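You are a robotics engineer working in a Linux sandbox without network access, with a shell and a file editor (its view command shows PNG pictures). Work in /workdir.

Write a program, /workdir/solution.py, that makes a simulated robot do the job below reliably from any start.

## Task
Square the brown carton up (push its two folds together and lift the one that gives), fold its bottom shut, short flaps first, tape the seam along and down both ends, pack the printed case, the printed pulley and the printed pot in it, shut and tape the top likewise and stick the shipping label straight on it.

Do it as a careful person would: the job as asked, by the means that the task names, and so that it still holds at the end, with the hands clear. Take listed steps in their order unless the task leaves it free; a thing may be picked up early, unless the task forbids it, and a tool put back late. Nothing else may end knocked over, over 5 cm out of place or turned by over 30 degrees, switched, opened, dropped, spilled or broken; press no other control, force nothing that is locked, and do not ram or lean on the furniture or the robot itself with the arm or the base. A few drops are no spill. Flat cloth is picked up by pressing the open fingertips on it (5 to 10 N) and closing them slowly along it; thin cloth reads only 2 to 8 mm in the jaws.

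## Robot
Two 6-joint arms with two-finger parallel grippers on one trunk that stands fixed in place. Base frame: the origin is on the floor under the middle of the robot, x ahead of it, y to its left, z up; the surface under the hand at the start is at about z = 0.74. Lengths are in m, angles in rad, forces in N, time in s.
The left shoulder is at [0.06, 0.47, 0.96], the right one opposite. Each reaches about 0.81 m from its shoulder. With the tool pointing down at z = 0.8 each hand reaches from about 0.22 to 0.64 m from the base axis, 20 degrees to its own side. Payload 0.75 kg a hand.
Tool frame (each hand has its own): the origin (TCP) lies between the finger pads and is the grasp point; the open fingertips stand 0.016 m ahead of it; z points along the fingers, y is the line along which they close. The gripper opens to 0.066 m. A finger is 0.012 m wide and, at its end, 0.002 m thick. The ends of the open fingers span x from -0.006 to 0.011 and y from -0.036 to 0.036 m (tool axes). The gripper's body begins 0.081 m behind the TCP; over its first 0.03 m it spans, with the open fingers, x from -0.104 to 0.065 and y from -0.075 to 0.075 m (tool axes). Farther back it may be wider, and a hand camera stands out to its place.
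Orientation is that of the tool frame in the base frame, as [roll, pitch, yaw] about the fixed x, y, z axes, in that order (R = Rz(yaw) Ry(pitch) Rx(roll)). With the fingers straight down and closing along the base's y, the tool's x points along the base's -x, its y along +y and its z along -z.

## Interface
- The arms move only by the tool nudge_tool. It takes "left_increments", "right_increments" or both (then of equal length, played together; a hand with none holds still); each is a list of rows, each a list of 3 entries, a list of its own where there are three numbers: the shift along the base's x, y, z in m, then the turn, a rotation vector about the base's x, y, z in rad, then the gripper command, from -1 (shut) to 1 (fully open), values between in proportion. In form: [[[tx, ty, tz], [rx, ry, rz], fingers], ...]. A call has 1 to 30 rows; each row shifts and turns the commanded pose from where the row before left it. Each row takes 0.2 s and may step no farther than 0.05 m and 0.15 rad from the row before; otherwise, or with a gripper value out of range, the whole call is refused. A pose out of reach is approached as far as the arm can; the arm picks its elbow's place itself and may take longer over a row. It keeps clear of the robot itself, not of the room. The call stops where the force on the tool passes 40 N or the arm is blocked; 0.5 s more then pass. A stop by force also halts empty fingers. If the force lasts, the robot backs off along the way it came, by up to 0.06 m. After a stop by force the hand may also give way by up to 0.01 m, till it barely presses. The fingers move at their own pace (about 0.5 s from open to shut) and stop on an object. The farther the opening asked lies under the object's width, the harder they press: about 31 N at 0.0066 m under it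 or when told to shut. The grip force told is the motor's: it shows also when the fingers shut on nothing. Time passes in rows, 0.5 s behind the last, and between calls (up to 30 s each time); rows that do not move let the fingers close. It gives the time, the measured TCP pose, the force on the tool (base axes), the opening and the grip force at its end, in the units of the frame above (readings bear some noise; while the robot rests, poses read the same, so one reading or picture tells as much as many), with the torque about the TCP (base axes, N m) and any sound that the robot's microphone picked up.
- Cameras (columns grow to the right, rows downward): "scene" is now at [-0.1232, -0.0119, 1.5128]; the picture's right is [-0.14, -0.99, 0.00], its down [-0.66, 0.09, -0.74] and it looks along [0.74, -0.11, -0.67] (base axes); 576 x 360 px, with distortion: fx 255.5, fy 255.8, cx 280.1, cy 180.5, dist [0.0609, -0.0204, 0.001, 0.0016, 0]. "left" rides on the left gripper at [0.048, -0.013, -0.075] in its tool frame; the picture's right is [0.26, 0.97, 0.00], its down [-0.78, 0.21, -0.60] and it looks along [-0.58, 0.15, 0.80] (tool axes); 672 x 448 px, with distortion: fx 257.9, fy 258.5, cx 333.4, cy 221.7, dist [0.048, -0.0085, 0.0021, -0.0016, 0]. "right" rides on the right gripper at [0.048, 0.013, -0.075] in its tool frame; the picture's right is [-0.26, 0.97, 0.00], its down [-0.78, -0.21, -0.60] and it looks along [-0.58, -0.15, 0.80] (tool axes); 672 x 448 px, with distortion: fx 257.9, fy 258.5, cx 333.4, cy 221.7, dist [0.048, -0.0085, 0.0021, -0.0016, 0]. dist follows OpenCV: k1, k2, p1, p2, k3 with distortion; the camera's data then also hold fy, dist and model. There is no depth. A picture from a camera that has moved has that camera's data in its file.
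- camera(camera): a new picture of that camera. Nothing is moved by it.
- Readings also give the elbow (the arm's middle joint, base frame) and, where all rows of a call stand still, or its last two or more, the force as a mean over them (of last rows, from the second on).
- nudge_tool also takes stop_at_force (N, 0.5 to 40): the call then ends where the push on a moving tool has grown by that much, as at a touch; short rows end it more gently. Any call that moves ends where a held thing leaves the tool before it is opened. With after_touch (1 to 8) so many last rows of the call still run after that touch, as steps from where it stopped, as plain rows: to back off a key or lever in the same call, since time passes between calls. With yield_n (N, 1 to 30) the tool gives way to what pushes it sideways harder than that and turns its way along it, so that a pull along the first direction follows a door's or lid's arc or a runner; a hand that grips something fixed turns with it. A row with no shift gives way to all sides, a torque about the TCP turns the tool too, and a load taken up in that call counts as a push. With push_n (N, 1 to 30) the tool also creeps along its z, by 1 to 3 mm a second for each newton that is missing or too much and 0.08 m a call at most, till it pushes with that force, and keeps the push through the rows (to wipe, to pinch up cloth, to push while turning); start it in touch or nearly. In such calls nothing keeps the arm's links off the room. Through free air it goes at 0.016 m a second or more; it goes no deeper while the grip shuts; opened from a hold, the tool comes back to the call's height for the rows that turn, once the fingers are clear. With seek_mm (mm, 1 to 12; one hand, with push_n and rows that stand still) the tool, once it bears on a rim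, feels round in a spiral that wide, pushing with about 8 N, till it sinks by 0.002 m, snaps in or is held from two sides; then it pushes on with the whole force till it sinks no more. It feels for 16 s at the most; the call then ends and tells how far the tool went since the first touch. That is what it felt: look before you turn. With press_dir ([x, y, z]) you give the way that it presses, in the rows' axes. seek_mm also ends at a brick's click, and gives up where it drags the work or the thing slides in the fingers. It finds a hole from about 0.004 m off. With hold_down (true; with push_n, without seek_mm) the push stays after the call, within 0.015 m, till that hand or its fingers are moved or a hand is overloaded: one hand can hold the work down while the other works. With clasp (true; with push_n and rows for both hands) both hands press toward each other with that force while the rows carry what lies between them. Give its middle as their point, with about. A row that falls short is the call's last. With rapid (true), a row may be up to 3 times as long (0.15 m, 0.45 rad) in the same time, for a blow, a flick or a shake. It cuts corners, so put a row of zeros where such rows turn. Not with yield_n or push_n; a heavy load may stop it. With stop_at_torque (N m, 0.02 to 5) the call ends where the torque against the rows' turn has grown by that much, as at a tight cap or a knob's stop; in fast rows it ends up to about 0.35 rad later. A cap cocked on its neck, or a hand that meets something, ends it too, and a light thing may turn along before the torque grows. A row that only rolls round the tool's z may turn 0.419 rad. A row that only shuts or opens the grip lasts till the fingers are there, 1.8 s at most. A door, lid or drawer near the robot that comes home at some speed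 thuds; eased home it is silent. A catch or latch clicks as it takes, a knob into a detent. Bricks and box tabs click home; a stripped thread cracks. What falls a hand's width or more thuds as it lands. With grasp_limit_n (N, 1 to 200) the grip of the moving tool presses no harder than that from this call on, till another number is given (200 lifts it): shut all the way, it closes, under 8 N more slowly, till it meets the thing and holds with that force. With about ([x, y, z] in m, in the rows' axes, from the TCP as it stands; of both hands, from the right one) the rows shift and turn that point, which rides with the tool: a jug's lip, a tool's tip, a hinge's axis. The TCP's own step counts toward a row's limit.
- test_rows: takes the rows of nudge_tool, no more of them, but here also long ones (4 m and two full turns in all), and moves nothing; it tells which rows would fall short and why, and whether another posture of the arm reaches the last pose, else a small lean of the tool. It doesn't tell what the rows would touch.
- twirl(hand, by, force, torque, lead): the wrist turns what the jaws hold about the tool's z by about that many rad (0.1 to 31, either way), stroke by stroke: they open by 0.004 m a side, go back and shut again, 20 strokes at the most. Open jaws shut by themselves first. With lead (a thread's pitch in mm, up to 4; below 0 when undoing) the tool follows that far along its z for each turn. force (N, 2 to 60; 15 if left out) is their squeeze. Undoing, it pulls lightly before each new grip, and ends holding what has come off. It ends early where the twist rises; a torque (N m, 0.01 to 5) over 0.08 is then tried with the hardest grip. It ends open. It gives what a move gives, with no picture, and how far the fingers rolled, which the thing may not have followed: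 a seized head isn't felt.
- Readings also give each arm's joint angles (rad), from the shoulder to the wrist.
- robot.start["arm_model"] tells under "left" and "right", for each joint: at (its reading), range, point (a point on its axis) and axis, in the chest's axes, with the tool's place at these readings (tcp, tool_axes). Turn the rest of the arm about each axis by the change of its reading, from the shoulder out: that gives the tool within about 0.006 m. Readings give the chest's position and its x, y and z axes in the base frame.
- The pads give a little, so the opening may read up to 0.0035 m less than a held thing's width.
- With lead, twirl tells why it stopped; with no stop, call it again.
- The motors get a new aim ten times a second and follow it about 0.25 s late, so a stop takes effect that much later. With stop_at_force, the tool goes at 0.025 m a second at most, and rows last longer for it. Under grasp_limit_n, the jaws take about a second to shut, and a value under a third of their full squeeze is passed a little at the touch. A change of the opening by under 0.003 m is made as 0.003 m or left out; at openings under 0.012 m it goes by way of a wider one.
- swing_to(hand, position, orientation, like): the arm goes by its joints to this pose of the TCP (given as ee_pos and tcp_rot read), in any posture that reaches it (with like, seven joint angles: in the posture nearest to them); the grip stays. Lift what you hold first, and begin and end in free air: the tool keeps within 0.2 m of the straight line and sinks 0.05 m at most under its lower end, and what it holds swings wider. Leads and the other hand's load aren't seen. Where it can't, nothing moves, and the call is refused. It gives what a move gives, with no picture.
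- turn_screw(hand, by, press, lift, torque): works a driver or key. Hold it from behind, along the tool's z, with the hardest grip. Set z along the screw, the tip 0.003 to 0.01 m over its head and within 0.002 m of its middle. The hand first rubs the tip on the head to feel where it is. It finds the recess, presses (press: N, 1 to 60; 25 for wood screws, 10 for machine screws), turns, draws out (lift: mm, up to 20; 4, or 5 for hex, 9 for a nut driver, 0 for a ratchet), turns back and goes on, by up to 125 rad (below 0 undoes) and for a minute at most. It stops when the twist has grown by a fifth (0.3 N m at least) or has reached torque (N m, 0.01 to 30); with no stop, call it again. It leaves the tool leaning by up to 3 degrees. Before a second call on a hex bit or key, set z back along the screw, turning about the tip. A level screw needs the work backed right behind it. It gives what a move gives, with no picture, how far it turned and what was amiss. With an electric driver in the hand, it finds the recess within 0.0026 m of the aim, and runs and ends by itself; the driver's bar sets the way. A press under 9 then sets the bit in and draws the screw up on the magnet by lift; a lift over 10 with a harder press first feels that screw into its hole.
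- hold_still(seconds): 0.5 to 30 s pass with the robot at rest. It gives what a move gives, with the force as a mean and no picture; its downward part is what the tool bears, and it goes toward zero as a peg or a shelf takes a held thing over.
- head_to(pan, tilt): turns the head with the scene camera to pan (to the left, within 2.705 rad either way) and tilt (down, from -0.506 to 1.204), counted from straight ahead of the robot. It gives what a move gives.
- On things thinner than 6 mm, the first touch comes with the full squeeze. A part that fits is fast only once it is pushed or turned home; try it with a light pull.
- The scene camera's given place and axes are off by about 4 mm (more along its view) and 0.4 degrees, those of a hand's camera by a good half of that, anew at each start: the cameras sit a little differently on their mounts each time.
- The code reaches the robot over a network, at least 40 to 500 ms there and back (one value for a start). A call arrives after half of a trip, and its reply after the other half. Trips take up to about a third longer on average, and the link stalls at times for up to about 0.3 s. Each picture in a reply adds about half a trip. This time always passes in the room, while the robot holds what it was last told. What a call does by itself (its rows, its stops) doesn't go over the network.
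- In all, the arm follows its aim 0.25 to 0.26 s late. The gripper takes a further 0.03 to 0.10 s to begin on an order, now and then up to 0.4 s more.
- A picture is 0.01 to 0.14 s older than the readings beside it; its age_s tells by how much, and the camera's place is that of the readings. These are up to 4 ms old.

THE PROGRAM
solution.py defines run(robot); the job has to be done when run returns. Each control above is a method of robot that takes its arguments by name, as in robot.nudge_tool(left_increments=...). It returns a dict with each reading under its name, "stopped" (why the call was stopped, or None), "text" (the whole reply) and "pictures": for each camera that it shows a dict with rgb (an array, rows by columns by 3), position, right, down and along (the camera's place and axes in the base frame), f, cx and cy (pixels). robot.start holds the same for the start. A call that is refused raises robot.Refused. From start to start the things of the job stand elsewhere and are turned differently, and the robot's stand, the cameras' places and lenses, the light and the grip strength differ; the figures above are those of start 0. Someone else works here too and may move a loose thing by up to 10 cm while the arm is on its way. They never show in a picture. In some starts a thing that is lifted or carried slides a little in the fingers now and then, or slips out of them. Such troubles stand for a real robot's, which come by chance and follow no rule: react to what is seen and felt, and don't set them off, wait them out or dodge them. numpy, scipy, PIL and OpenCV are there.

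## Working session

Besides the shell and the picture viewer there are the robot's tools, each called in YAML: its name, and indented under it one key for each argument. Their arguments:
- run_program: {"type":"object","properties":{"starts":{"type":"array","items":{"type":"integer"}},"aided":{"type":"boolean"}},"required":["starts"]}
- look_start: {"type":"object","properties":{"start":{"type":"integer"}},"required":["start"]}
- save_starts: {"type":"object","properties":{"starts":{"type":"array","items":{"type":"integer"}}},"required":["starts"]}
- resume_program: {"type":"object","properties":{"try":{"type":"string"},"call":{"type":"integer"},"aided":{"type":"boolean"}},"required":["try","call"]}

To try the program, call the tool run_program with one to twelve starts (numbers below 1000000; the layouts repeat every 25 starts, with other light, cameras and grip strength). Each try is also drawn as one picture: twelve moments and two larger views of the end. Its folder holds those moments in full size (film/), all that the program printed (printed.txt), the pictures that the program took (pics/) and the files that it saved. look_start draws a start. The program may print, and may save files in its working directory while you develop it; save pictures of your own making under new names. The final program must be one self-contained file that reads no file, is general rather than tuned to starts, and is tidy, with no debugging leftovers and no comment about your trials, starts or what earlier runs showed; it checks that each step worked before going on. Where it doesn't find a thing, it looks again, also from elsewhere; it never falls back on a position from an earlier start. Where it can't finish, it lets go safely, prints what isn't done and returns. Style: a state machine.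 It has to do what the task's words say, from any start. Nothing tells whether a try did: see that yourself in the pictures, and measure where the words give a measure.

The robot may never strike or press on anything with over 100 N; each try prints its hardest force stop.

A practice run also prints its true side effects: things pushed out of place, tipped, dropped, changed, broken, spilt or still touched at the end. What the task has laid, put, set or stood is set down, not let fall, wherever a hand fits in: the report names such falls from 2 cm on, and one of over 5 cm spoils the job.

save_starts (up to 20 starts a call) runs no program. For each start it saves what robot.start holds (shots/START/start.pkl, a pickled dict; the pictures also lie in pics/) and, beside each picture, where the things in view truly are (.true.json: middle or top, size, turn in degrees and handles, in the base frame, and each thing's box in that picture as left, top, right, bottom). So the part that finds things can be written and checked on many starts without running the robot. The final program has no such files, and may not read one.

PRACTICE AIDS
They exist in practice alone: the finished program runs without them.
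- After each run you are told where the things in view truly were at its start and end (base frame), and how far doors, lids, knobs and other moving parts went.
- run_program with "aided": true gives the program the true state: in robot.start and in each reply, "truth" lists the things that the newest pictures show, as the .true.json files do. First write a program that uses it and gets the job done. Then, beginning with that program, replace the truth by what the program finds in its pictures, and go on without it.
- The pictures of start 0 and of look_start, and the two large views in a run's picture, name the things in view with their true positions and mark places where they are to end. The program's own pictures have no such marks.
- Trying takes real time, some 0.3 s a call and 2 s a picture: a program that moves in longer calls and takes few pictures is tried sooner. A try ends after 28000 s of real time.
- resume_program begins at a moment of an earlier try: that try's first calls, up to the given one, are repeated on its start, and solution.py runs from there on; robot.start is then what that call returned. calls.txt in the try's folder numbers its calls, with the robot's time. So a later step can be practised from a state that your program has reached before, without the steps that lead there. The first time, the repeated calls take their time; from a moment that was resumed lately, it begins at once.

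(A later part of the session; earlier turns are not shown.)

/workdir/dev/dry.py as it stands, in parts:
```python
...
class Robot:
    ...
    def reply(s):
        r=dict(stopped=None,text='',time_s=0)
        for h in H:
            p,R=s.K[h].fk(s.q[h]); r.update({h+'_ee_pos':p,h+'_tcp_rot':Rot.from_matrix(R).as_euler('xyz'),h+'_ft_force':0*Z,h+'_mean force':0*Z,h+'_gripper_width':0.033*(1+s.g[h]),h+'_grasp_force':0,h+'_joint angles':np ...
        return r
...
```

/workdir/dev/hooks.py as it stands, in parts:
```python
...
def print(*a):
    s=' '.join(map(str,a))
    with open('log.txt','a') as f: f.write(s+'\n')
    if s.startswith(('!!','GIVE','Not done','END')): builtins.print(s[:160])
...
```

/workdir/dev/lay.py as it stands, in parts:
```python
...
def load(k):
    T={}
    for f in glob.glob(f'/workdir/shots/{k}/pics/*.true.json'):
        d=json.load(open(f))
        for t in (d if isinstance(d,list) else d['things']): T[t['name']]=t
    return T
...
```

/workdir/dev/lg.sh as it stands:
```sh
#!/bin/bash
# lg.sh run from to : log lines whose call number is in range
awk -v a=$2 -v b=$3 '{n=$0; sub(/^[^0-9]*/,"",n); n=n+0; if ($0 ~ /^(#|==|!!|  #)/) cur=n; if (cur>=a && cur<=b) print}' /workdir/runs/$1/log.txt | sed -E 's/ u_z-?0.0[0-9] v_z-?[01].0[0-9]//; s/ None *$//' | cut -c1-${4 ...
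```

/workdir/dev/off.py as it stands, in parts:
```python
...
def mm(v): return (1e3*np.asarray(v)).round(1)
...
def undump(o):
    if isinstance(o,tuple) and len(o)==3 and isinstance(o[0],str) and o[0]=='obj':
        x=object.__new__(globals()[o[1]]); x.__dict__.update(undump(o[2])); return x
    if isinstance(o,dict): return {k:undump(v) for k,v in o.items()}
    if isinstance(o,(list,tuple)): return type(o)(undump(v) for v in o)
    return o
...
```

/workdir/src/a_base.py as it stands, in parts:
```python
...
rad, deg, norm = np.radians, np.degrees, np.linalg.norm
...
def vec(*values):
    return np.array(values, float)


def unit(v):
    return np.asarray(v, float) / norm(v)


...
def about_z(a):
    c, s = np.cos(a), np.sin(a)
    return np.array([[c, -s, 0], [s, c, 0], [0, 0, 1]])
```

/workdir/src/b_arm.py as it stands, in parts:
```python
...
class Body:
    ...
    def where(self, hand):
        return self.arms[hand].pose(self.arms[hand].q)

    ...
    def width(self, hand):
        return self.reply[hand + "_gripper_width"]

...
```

```bash
cd /workdir && cat > dev/gunhold.py <<'E'
exec(open('/workdir/dev/off.py').read())
for run in sys.argv[1:]:
  print(run)
  for f in sorted(glob.glob(f'/workdir/runs/{run}/ck_*.pkl'),key=lambda f:int(f.split('_')[-1][:-4])):
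    st,n,T,d=pickle.load(open(f,'rb')); j=undump(d)
    if j.hold and st in('tape_first_half','tape_second_half','put_gun'):
        G=T['red tape gun']; p,R=j.body.where('right'); c=vec(*G['centre']); h=vec(*G['handles'][0]); ax=unit(about_z(rad(9.66))@X)
        a=(c-p)@R; b=(h-p)@R; g=b+(a-b)*0.35+0*a
        print(' ',n,st[:10],'handle',mm(b).round(),'centre',mm(a).round(),'w%.4f'%j.body.width('right'),'piv%.0f'%j.hold.pivot,'gf',j.body.reply['right_grasp_force'])
E
OMP_NUM_THREADS=1 python3 dev/gunhold.py 108_start1 108_start4 108_start7 107_start3;  dev/lg.sh 108_start1 129 174 110 | sed -E 's/ T:.*//' | grep -v "sight\|>>" | awk 'NR<4||NR>14'
```

```text
108_start1
  133 tape_first handle [-19.   0. -25.] centre [ 52. -17.  36.] w0.0218 piv42 gf 20.8
  157 tape_secon handle [-16.  -1. -25.] centre [ 54. -15.  37.] w0.0218 piv42 gf 20.9
  178 put_gun handle [-18.  -7. -24.] centre [ 59. -10.  31.] w0.0230 piv42 gf 21.0
108_start4
  136 tape_first handle [-22.   4. -23.] centre [ 56. -13.  28.] w0.0216 piv33 gf 33.0
  158 tape_secon handle [-22.   2. -24.] centre [ 56. -15.  28.] w0.0216 piv33 gf 33.1
  178 put_gun handle [-21.  -4. -23.] centre [60. -8. 28.] w0.0238 piv33 gf 32.8
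  377 put_gun handle [-38.   4.  -6.] centre [ 55. -13.   6.] w0.0216 piv37 gf 32.8
  443 tape_first handle [-28.   4. -18.] centre [ 56. -13.  22.] w0.0216 piv26 gf 33.2
  471 tape_secon handle [-28.   2. -19.] centre [ 57. -14.  20.] w0.0216 piv26 gf 32.9
  492 put_gun handle [-26.  -4. -17.] centre [61. -6. 21.] w0.0241 piv26 gf 33.0
108_start7
  182 tape_first handle [-33.   3.  -2.] centre [ 57. -14.  22.] w0.0218 piv14 gf 33.4
  205 tape_secon handle [-31.   3.  -6.] centre [ 59. -14.  19.] w0.0218 piv14 gf 33.1
  209 put_gun handle [-32.   3.  -5.] centre [ 59. -14.  20.] w0.0218 piv14 gf 33.2
  272 tape_first handle [-28.   4. -17.] centre [ 52. -14.  32.] w0.0218 piv29 gf 33.0
  295 tape_secon handle [-24.   3. -18.] centre [ 55. -14.  30.] w0.0218 piv29 gf 33.1
  316 put_gun handle [-22.  -1. -19.] centre [60. -4. 29.] w0.0237 piv29 gf 32.8
107_start3
  137 tape_first handle [-15.   3. -29.] centre [ 58. -14.  28.] w0.0218 piv40 gf 33.2
  165 tape_secon handle [-14.   4. -28.] centre [ 59. -12.  31.] w0.0218 piv40 gf 32.5
  187 put_gun handle [-14.  -1. -28.] centre [62. -5. 29.] w0.0237 piv40 gf 33.1
  359 tape_first handle [-18.   4. -28.] centre [ 58. -12.  27.] w0.0218 piv38 gf 32.8
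  387 tape_secon handle [-16.   4. -27.] centre [ 60. -13.  29.] w0.0218 piv38 gf 32.9
  409 put_gun handle [-15.   1. -27.] centre [60. -7. 31.] w0.0233 piv38 gf 32.7
#129 seam C[416 -67]y-27s86 0.392 
#130 [-150   35] at[-149    5   34] lack[-1 -3  1] st0 true[-154    8   31] lean7 side-4 yaw2 piv41
#132 [-150   35] at[-149    0   42] lack[-1 -3 -3] st0 true[-153    0   39] lean8 side-1 yaw0 piv41
#144 [-126   12] at[-104    0   10] lack[18 -4 -3] st0 true[-126   -9    4] lean3 side2 yaw10 piv39
#145 [-126   16] at[-93   1  22] lack[25 -5 -7] st0 true[-79  10  19] lean-8 side-3 yaw0 piv44
#146 [-100   22] at[-89   1  17] lack[-6 -6 -4] st0 true[-82   6  14] lean-3 side-2 yaw4 piv43
#147 [-95  12] at[-90  -5  15] lack[-9 -3  2] st0 true[-91   7  11] lean-1 side-2 yaw-2 piv44 rip
#149 [-70  12] at[-79  -5  14] lack[-3  0  2] st-6 true[-80  -2  10] lean5 side-0 yaw7 piv42 rip
#151 [-35  12] at[-38  -3  14] lack[-1  3  2] st6 true[-45   1   9] lean3 side-0 yaw-6 piv42 rip
#153 [ 0 12] at[ 0 -1 13] lack[-1  3  1] st3 true[-2  4 10] lean5 side0 yaw-4 piv42 rip
#155 [35 12] at[35  0 12] lack[-1  3  1] st-3 true[34  5 10] lean8 side0 yaw2 piv42 rip
#157 [35 12] at[35  0 13] lack[-1  3  1] st-3 true[36  5 10] lean7 side0 yaw1 piv42
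== #157 t=256 tape_second_half
#161 [50 12] at[53  2 13] lack[-3  2  1] st-3 true[59  3 10] lean20 side0 yaw1 piv41 rip rip
#162 [60 12] at[62  0 14] lack[-4  2  2] st-3 true[68  2 11] lean34 side-0 yaw2 piv42
#163 [70 12] at[72 -1 12] lack[-5  2  1] st-3 true[73  0 12] lean46 side-0 yaw1 piv41
#164 [80 12] at[79 -1 10] lack[-5  3 -1] st-3 true[81  1 11] lean46 side-0 yaw1 piv41 rip
#165 [90 12] at[89  0 10] lack[-4  3 -2] st-3 true[90  1 11] lean46 side-0 yaw1 piv41
#166 [97 12] at[97  0  9] lack[-4  3 -2] st-3 true[97  1 12] lean47 side-0 yaw1 piv41 rip
#167 [104  12] at[105   1   9] lack[-4  3 -2] st-3 true[103  -1  12] lean47 side1 yaw1 piv40
#168 [111  12] at[123  -3  -3] lack[-12   4  -9] st-3 true[152  -4 -19] lean34 side0 yaw-1 piv40
#169 [134 -24] at[134   5 -18] lack[ 0  1 -4] st0 true[137   5 -18] lean46 side-1 yaw-2 piv41
#170 [130 -24] at[131   3 -26] lack[-1 -1 -2] st0 true[134   1 -27] lean46 side-0 yaw-2 piv40
#171 [126 -24] at[120  -2 -22] lack[-4  0 -4] st0 true[124  -3 -25] lean47 side-1 yaw-3 piv40
#172 [126 -22] at[116  -1 -18] lack[-7  1 -6] st0 true[125  -9 -24] lean45 side-3 yaw-9 piv36
#173 [126 -14] at[112   0 -15] lack[-11   1  -5] st0 true[125 -11 -25] lean44 side-4 yaw-13 piv35
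#174 [126 -30] at[109   3 -22] lack[-14  -1 -10] st0 true[127  -9 -33] lean43 side-5 yaw-14 piv34 snap rip sna
```

```bash
cd /workdir; ls; wc -l src/*.py dev/*; cat /tmp/x.py; cat dev/build.sh; ls runs | tail -20
```

```text
__pycache__
bak
dev
pics
runs
shots
solution.py
src
start0
    88 src/a_base.py
   316 src/b_arm.py
   137 src/c_view.py
   158 src/d_carton.py
   169 src/e_things.py
    52 src/f_room.py
   316 src/g_paths.py
   783 src/h_job.py
   387 dev/L.pkl
    16 dev/an1.py
    12 dev/an2.py
    67 dev/an3.py
    13 dev/an4.py
    18 dev/an5.py
    34 dev/an6.py
    31 dev/an7.py
    16 dev/an8.py
     2 dev/build.sh
    12 dev/crop.py
    44 dev/dry.py
    13 dev/ed.py
    43 dev/geo.py
     9 dev/gunhold.py
   151 dev/hooks.py
    34 dev/kin.py
    26 dev/lay.py
     3 dev/lg.sh
    10 dev/lib0.py
    17 dev/mont.py
    58 dev/off.py
    17 dev/plans.py
     3 dev/seq.sh
   194 dev/st.py
     2 dev/tail.sh
     9 dev/tp.py
     5 dev/vcat.py
    21 dev/vis0.py
   179 dev/xlib.py
  3465 total
def run(robot):
    full(robot)
#!/bin/bash
cd /workdir; cat src/*.py dev/hooks.py "$@" > solution.py; python3 -m py_compile solution.py
104_start5
105_start0
105_start1
105_start2
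105_start3
105_start4
105_start5
106_start2
107_start0
107_start1
107_start2
107_start3
107_start4
107_start5
108_start1
108_start2
108_start4
108_start5
108_start6
108_start7
```

```bash
cd /workdir; cat src/h_job.py | head -420
```

```text
# ---------------------------------------------------------------- the job

# Camera place, the point on the table it looks at (y toward the hand's own side), and roll.
SURVEY = (((0.30, 0.38, 1.08), (0.42, 0.36), 0.0), ((0.44, 0.38, 1.05), (0.55, 0.32), -0.3),
          ((0.44, 0.24, 1.08), (0.44, 0.34), 0.8), ((0.48, 0.32, 1.06), (0.50, 0.18), -1.3),
          ((0.47, 0.17, 1.06), (0.62, 0.08), -0.4), ((0.41, 0.12, 1.06), (0.45, -0.12), -1.3),
          ((0.28, 0.14, 1.07), (0.38, 0.10), 0.1), ((0.30, 0.24, 1.10), (0.55, 0.16), -0.1))


class Job:
    def __init__(self, robot):
        self.body = Body(robot)
        self.room = Room()
        self.carton = None
        self.parts = {}
        self.gun = self.gun_home = self.hold = self.label = None
        self.taped = 0                  # how many of the carton's ends are taped shut
        self.carries = None             # the name of the part in the left hand
        self.unpacked, self.slot_side = list(SLOTS), 1

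    def survey(self):
        body = self.body
        for h in HANDS:
            body.swing(h, body.arms[h].resting())
        body.take(body.robot.head_to(pan=0, tilt=0.85))
        views = []
        for stops in zip(SURVEY, SURVEY[4:] + SURVEY[:4]):
            body.go(**{h: surveying(h, *stop) for h, stop in zip(HANDS, stops)})
            views += [(h, body.picture(h)) for h in HANDS]
        body.rest()
        scene = body.picture("scene")
        for camera in HANDS + ("scene",):
            body.gains[camera] = balance([view for h, view in views + [("scene", scene)] if h == camera])
        counts = calibrate(body.arms, views)
        rough, strength = find_flat_carton(scene)
        self.carton, fine = locate([view for _, view in views], rough, 0.018, 3)
        R = about_z(self.carton.yaw - rough.yaw)
        body.head = scene.p, scene.R = self.carton.centre + R @ (scene.p - rough.centre), R @ scene.R
        self.note("survey", counts, strength, fine, self.carton.centre - rough.centre)
        self.room.front, back = table_limits(scene)
        self.room.put("leaflet", vec(back + 0.1, 0, 0), 0, (0.2, 1.2), 1.0)
        self.note_things(scene)
        return "place_flat"

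    def note_things(self, scene):
        """Notes where the things stand that the hands and the carton must keep clear of."""
        room = self.room
        self.gun = find_gun(scene) or self.gun
        if self.gun:
            middle, yaw = self.gun
            room.put("gun handle", middle + about_z(yaw) @ HANDLE, yaw, (0.125, 0.03), TABLE + 0.045)
            room.put("gun roll", middle + about_z(yaw) @ HUB, yaw, (0.1, 0.1), TABLE + 0.058)
            room.put("gun roller", middle + about_z(yaw) @ ROLLER, yaw, (0.04, 0.04), TABLE + 0.058)
        middle, yaw, score = find_feeder(scene)
        self.note("feeder", middle, score, None)
        if score > 0.75:
            self.label = middle, yaw
            room.put("feeder", middle + 0.026 * heading(yaw), yaw, (0.12, 0.12), FEEDER_TOP)
            room.put("label", middle, yaw, LABEL_SIZE, FEEDER_TOP)
        row = [found[0] for found in (find_part(scene, name) for name in PART_SIZES) if found]
        if len(row) == 3 and "board" not in room.boxes:
            room.put("board", np.mean(row, 0), bearing(row[0] - row[2]), (0.3, 0.13), PART_FOOT)
        for name in self.unpacked:
            self.see_part(scene, name)

    def see_part(self, view, name):
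        found = find_part(view, name)
        if found and "board" in self.room.boxes and not self.room.covers("board", found[0]):
            found = find_part(view, name, TABLE)
        if found and self.carton.up > 0 and self.room.beside(self.carton).covers("carton", found[0]):
            return None
        if found:
            self.parts[name] = foot, yaw = found
            self.room.put(name, foot, yaw, PART_SIZES[name], foot[2] + PART_SIZES[name][2])
        return found

    def reach(self, moves, shifts=np.zeros((1, 3)), most=1.0):
        """1 where the arms can follow these (hand, path) pairs with ease, below 0 where not at all."""
        ease = np.full(len(shifts), most)
        for hand, path in moves:
            left = ease > -0.3
            ease[left] = np.minimum(ease[left], self.body.arms[hand].margins(path, shifts[left]).max(0) / 0.2)
        return ease

    def choose_place(self, plan, near, yaws, options=(None,), check=lambda carton: 1):
        """The best place for a piece of work, as near to a given one as is easy: (carton, option, ease)."""
        places = grid(vec(0.44, -0.02, 0), X, Y, (0.24, 0.36), 0.01).reshape(-1, 3)
        found = []
        for yaw, (rank, option) in itertools.product([near.yaw, *rad(yaws)], enumerate(options)):
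            carton = near.but(yaw=yaw)
            points, moves = plan(carton, option)
            away = np.vstack([places - near.foot * LEVEL, np.zeros(3)])
            on_table = (points[:, 0].min() + np.ptp(points[:, 0]) / 4 + away[:, 0] - self.room.front) / 0.03
            ease = np.minimum(self.reach(moves, away, 2.0), on_table)
            away, ease = away[ease > -0.25], ease[ease > -0.25]
            points = np.vstack([points] + [gripper_points(path) for _, path in moves])
            ease = np.minimum(ease, self.room.clearance(points, away) / 0.015)
            way = norm(away, axis=1) + 0.15 * abs(wrap(yaw - near.yaw))
            price = 1.5 * way + 0.55 * (near is self.carton) * (way > 0) + 0.03 * rank - 0.1 * np.clip(ease - 1, 0, 1)
            ease = np.minimum(ease, 1)
            found += [(ease[k], price[k], carton.centre + away[k], yaw, option) for k in np.flatnonzero(ease > -0.4)]
        best, most = None, -np.inf
        for ease, price, place, yaw, option in sorted(found, key=lambda f: f[1] - f[0])[:400]:
            if ease - price > most:
                carton = near.but(place=place, yaw=yaw)
                ease = min(ease, check(carton))
                if ease > -0.4 and ease - price > most:
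                    best, most = (carton, option, ease), ease - price
        if not best:
            raise Failed("there is no place for the carton within reach")
        return best

    def drag_way(self, goal):
        """The places that the carton passes on its way to a goal, and the ease of that way."""
        now = self.carton
        if self.is_at(goal):
            return [], 1
        ways, paths = [], towing_paths if now.up and self.taped <= (now.up > 0) else drag_paths
        for aside in (np.zeros(3), -0.03 * X, 0.04 * Y - 0.02 * X, 0.04 * Y, -0.03 * Y):
            stops = [now.but(place=now.centre + (goal.centre - now.centre) * f + aside * min(1, 4 * f, 4 - 4 * f),
                             yaw=now.yaw + wrap(goal.yaw - now.yaw) * f) for f in np.linspace(0, 1, 9)]
            ease = min(1, self.room.clearance(np.vstack([c.outline() for c in stops[1:]])) / 0.01 + 0.7)
            ways.append((stops, min(ease, *self.reach(paths(stops).items())) if ease > 0 else ease))
            if ways[-1][1] >= 1:
                break
        return strongest(ways)

    def plan_opening(self):
        return self.choose_place(opening, self.carton, np.arange(-125, -80, 6), (0.1, 0.07, 0.13),
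                                 lambda flat: self.drag_way(flat)[1])

    def plan_closing(self, near, check):
        return self.choose_place(closing, near, np.arange(-45, -9, 5), check=check)

    def plan_packing(self, near, check=lambda carton: 1):
        return self.choose_place(packing, near, np.arange(-65, 0, 10), (1, -1), lambda carton: min(
            check(carton), *(self.pick_way(name, carton)[1] + 0.5 for name in self.unpacked)))

    def pick_way(self, name, carton):
        """The best way for the left hand to lean at a part, as (direction, degrees), and its ease."""
        place, yaw = self.parts[name]
        if name != "case":
            yaw = bearing(from_shoulder("left", place))
        room = self.room.beside(carton)
        best = None, -np.inf
        for angle, lean in itertools.product((0, 180) if name == "case" else (0, 30, -30, 60, -60, 90, -90), (25, 15, 35)):
            way, price = (heading(yaw + rad(angle)), lean), abs(lean - 25) / 30
            if 1 - price > best[1]:
                path = picking_path(name, place, *way, self.slot_side)
                ease = min(room.clearance(gripper_points(path), but=(name, "board")) / 0.01,
                           *self.reach([("left", path)]))
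                best = strongest([best, (way, ease - price)])
        return best

    def plan_labelling(self):
        """The way to take the label, as (grasp, pitch), and a place for the carton that suits it."""
        def ease(way, room):
            points = gripper_points(densify(peeling_path(self.label, *way)))
            return min(room.clearance(points, but=("label", "feeder", "leaflet")), points[:, 2].min() - TABLE) / 0.015

        def worth(way):
            free = min(ease(way, self.room), *self.reach([("right", peeling_path(self.label, *way))]))
            stays = min(ease(way, self.room.beside(self.carton)), *self.reach(labelling(self.carton, way[0])[1]))
            return free + 0.4 * max(stays, 0) - 0.01 * way[1] - 0.003 * abs(way[0][0] - 25)

        way = max(itertools.product(itertools.product((15, 25, 35, 45), (1, -1)), (18, 25, 33, 42)), key=worth)
        return way, self.choose_place(
            labelling, self.carton, np.arange(-40, 11, 10), way[:1],
            lambda carton: min(ease(way, self.room.beside(carton)), self.drag_way(carton)[1]))[0]

    def see_carton(self, *guesses, shears=(0,)):
        """Finds the carton, shaped like one of the guesses: near them, else farther off."""
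        views = [self.body.picture("scene")]
        for reach, swing in ((0.035, 10), (0.14, 40)):
            carton, strength = strongest(locate(views, guess, reach, swing, shears) for guess in guesses or [self.carton])
            self.note("see", carton, strength)
            if strength > 0.34:
                self.carton = carton
                return carton
        raise Failed("the carton is not to be seen as it should be")

    def check_carton(self):
        """A last look, past the hands, before they close in."""
        views = [self.body.picture("scene")]
        near, strength = locate(views, self.carton, 0.009, 4)
        self.note("check", near.centre - self.carton.centre, deg(near.yaw - self.carton.yaw), strength)
        if strength < 0.4:
            far, more = locate(views, self.carton, 0.12, 30)
            self.note("far", far.centre - self.carton.centre, deg(far.yaw - self.carton.yaw), more)
            if more > strength + 0.04:
                self.carton = far
                raise Failed("the carton has been moved")

    def drag(self, goal):
        """Slides the flat or the sealed carton to a place, under the fingertips of both hands."""
        body, stops = self.body, self.drag_way(goal)[0]
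        above, on = drag_paths(stops, 0.028), drag_paths(stops, -0.009)
        body.go(grip=dict(left=-1, right=-1), **{h: [shifted(above[h][0], 0.06 * Z)] + on[h] for h in HANDS})
        body.move(**{h: above[h][0] for h in HANDS})
        body.settle(*HANDS)
        self.check_carton()
        body.move(**{h: on[h][0] for h in HANDS}, step=0.012)
        body.move(**on, step=0.012)
        body.move(**{h: above[h][-1] for h in HANDS})
        body.rest()
        self.see_carton(goal, stops[0])

    def place_flat(self):
        goal, self.slide, ease = self.plan_opening()
        self.note("goal", goal, self.slide, ease)
        if self.is_at(goal):
            return "open_up"
        self.drag(goal)
        return "open_up" if self.is_at(goal, 0.012) else "place_flat"

    def is_at(self, goal, within=1e-6):
        return norm(goal.centre - self.carton.centre) + 0.1 * abs(wrap(goal.yaw - self.carton.yaw)) < within

    def open_up(self):
        """Pushes the folds together, lifts the right one, and goes well past square, for the card springs back."""
        body, arm, u = self.body, self.body.arms["right"], self.carton.u
        carton = self.carton.but(place=self.carton.centre - 0.012 * u)
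        rise = dict(left=0.0, right=0.0)

        def poses(hand, *stages):
            return [shifted(fold_poses(carton, self.slide, *stage)[hand], rise[hand] * Z) for stage in stages]

        def height(hand, stage):
            return (body.where(hand)[0] - poses(hand, stage)[0][0])[2]

        now = carton.shear
        body.go(grip=dict(left=0.2, right=0.2), **dict(opening(carton, self.slide)[1][:2]))
        body.move(left=poses("left", (now, 0, 0.025)), right=poses("right", (now, 0.04, 0.025)))
        body.settle(*HANDS)
        self.check_carton()
        body.move(left=poses("left", (now, 0, 0.004)), right=poses("right", (now, 0.04)), step=0.006)
        body.touch(*HANDS[:1 + (now < 8)])
        rise["left"] = height("left", (now,))
        feel(self, "touch")
        rise["right"] = height("right", (now,)) + 0.004 if now < 8 else 0
        change = 0.0
        for attempt in range(8):
            for gap in (0.03, 0.022, 0.014, 0.008)[attempt > 0:]:
                body.move(right=poses("right", (now, gap)), step=0.005)
                feel(self, gap, ["right"])
                arm.trim = arm.trim + 0.5 * (arm.goal - arm.q) * (gap > 0.01)
            body.move(right=poses("right", (now, -0.002)), step=0.008)
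            feel(self, "in")
            if now > 15:
                break
            body.press(left=5 * u - 2 * Z, right=-11 * u)
            flat = self.span()
            feel(self, "press")
            body.move(right=poses("right", (10,), (20,)) + [shifted(poses("right", (30,))[0], -self.slide / 6 * u)],
                      step=0.008, push=dict(right=-9 * u))
            given = flat - self.span()
            feel(self, "given %.4f" % given)
            if 0.006 < given < 0.024:
                break
            # pushed too low, the carton rises flat; too high, the fingers slip over its fold
            body.move(right=poses("right", (7, 0, 0.003)), step=0.012)
            body.move(right=poses("right", (now, 0.025, 0.012)), step=0.012, push=dict(right=0 * u))
            need = 1 if given < 0.006 else -1
            change = need * (0.001 if need * change < 0 else 0.002)
            rise["right"] += change
        else:
            raise Failed("the carton does not give")
        rise["left"] += 0.001
        body.move(left=poses("left", (30,)), right=poses("right", (30,)), push=dict(left=7 * u))
        for shear, force, down in ((45, 7, 1), (65, 5, 1), (85, 4, 3)):
            if shear > now:
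                body.move(**{h: poses(h, (shear,)) for h in HANDS}, step=0.012,
                          push=dict(left=(force + 2) * u, right=-force * u - down * Z))
                feel(self, shear)
        body.move(left=poses("left", (85, 0.03, 0.015), (85, 0.1, 0.1)), push=dict(left=0 * u))
        feel(self, "away")
        for shear in (100, 115, 125, 135):
            body.move(right=poses("right", (shear,)), step=0.012, push=dict(right=-2 * u - 3 * Z))
            feel(self, shear, ["right"])
        body.move(right=poses("right", (120,), (105,), (90,), (80, 0.01), (80, 0.03, 0.1)), step=0.015,
                  push=dict(right=0 * u))
        feel(self, "off", ["right"])
        body.rest()
        if self.see_carton(opened(carton, self.slide, 85), shears=(-20, -10, 0, 10)).shear < 68:
            raise Failed("the carton has sprung back")
        return "stand_up"

    def stand_up(self):
        body = self.body
        goal = self.plan_closing(Carton((0.39, -0.06), rad(-30), -1, self.carton.shear),
                                 lambda carton: self.room.clearance(shape(carton)) / 0.015 - 1)[0]
        self.note("goal", goal)
        path = stand_path(self.carton, goal)
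        body.go(grip=dict(left=0.6), left=path)
        body.move(left=path[1])
        body.settle("left")
        self.check_carton()
        body.move(left=path[2], step=0.015)
        body.grip(left=-1)
        feel(self, body.width("left"), ["left"])
        if body.width("left") < 0.001:
            raise Failed("the flap is not in the fingers")
        for pose in path[3:]:
            body.move(left=pose, step=0.015, angle=0.08)
            feel(self, "lift", ["left"])
        body.grip(left=0)
        self.carton = goal
        self.back_off("left")
        self.see_carton(shears=(-6, 0, 6))
        return "place_open"

    def place_open(self):
        """Tows the standing carton by a flap to where the next piece of work can be done."""
        body = self.body
        packs = self.carton.up > 0 and self.unpacked
        goal, option, ease = (self.plan_packing if packs else self.plan_closing)(
            self.carton, lambda carton: self.drag_way(carton)[1] + 0.5)
        self.slot_side = option or self.slot_side
        stops = self.drag_way(goal)[0]
        self.note("goal", goal, ease)
        if stops:
            path = towing_paths(stops)["left"]
            body.go(grip=dict(left=1), left=[shifted(path[0], 0.075 * Z + 0.03 * self.carton.n)] + path)
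            body.move(left=shifted(path[0], 0.045 * Z))
            body.settle("left")
            self.check_carton()
            body.move(left=path[0], step=0.012)
            body.grip(left=-1)
            if body.width("left") < 0.001:
                raise Failed("the flap is not in the fingers")
            body.move(left=[shifted(pose, 0.003 * Z) for pose in path], step=0.015)
            body.grip(left=0)
            self.carton = goal
            self.back_off("left")
            self.see_carton(shears=(-6, 0, 6))
            if not self.is_at(goal, 0.015):
                return "place_open"
        return "seek_part" if packs else "fold_short"

    def fold_short(self):
        """Folds the short flaps in and pinches them against their walls, so that they stay down."""
        body = self.body
        paths = short_flap_paths(self.carton)
        body.go(grip=dict(left=1, right=1), **paths)
        body.move(**{h: paths[h][1] for h in HANDS})
        body.settle(*HANDS)
        self.check_carton()
        for k in (2, 4, 6):
            body.move(**{h: paths[h][k:k + 2] for h in HANDS}, step=0.012)
            feel(self, k)
        body.grip(left=-1, right=-1)
        feel(self, "%.4f %.4f" % (body.width("left"), body.width("right")))
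        body.grip(left=1, right=1)
        body.move(**{h: shifted(paths[h][-1], 0.13 * Z) for h in HANDS}, step=0.015)
        body.rest()
        self.see_carton(self.carton.folded(90, 0).but(shear=90), shears=(-4, 0, 4))
        return "fold_long"

    def fold_long(self):
        body = self.body
        (_, stop), (_, far), (_, near), (_, both) = long_flap_paths(self.carton)
        body.go(grip=dict(left=-1, right=1), left=far + both, right=stop + near)
        body.move(left=far[1], right=stop[1])
        body.settle(*HANDS)
        self.check_carton()
        body.move(right=stop[2], step=0.012)
        body.move(left=far[2:4], step=0.012)
        feel(self, "far")
        body.move(left=far[4:], step=0.012, push=dict(left=-9 * Z))
        feel(self, "far")
        body.move(right=near[:2])
        body.move(right=near[2], step=0.012, push=dict(left=-12 * Z - 4 * self.carton.n))
        body.move(right=near[3], step=0.012)
        feel(self, "near")
        body.move(right=near[4:6], step=0.012, push=dict(left=-9 * Z, right=-11 * Z))
        feel(self, "near")
        body.move(left=both[0], push=dict(left=0 * Z))
        body.move(left=both[1], grip=dict(left=1))
        body.move(left=both[2], step=0.012, push=dict(left=-14 * Z))
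        feel(self, "both")
        body.move(right=near[6:], push=dict(right=0 * Z))
        body.rest("right")
        feel(self, "held")
        self.see_carton(self.carton.folded(90, 90))
        return "take_gun"

    def take_gun(self):
        body, arm = self.body, self.body.arms["right"]
        self.gun = find_gun(body.picture("scene")) or self.gun
        body.go(grip=dict(right=1), right=gun_path(self.gun))
        self.roll_side = np.sign(arm.goal[5])
        for attempt in range(5):
            found = find_handle(body.picture("right"), self.gun[1])
            self.note("gun", found and found[0] - self.gun[0], found and deg(found[1]), body.robot.T["red tape gun"]["centre"], body.robot.T["red tape gun"]["yaw"], None)
            if not found or norm(found[0] - self.gun[0]) > 0.04:
                raise Failed("the tape gun is not under the hand")
            if attempt and norm((found[0] - self.gun[0])[:2]) < 0.008:
                break
            self.gun = found
            path = gun_path(self.gun, self.roll_side)
            body.move(right=path[1])
            body.settle("right")
        self.gun_home = self.gun_home or self.gun
        body.move(right=path[2], step=0.012)
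        body.grip(right=-1)
        self.note("gun width", body.width("right"), None)
        if not 0.018 < body.width("right") < 0.04:
            raise Failed("the tape gun is not in the fingers")
        self.hold = Hold()
        for pose in path[3:]:
            arm.load = min(Hold.WEIGHT, arm.load[0] + 1.5), self.hold.middle
            body.move(right=pose, step=0.012)
        body.move(right=swung(path[-1], self.hold.pose(self.carton, *TAPE_WAY[0]), self.roll_side))
        return "aim_gun"

    def roll(self, along, height, lean, ahead=0.0, down=0.0, step=0.008):
        """Sends the roller to a place on the track, pressing ahead or down, and gives the place it got to.
```

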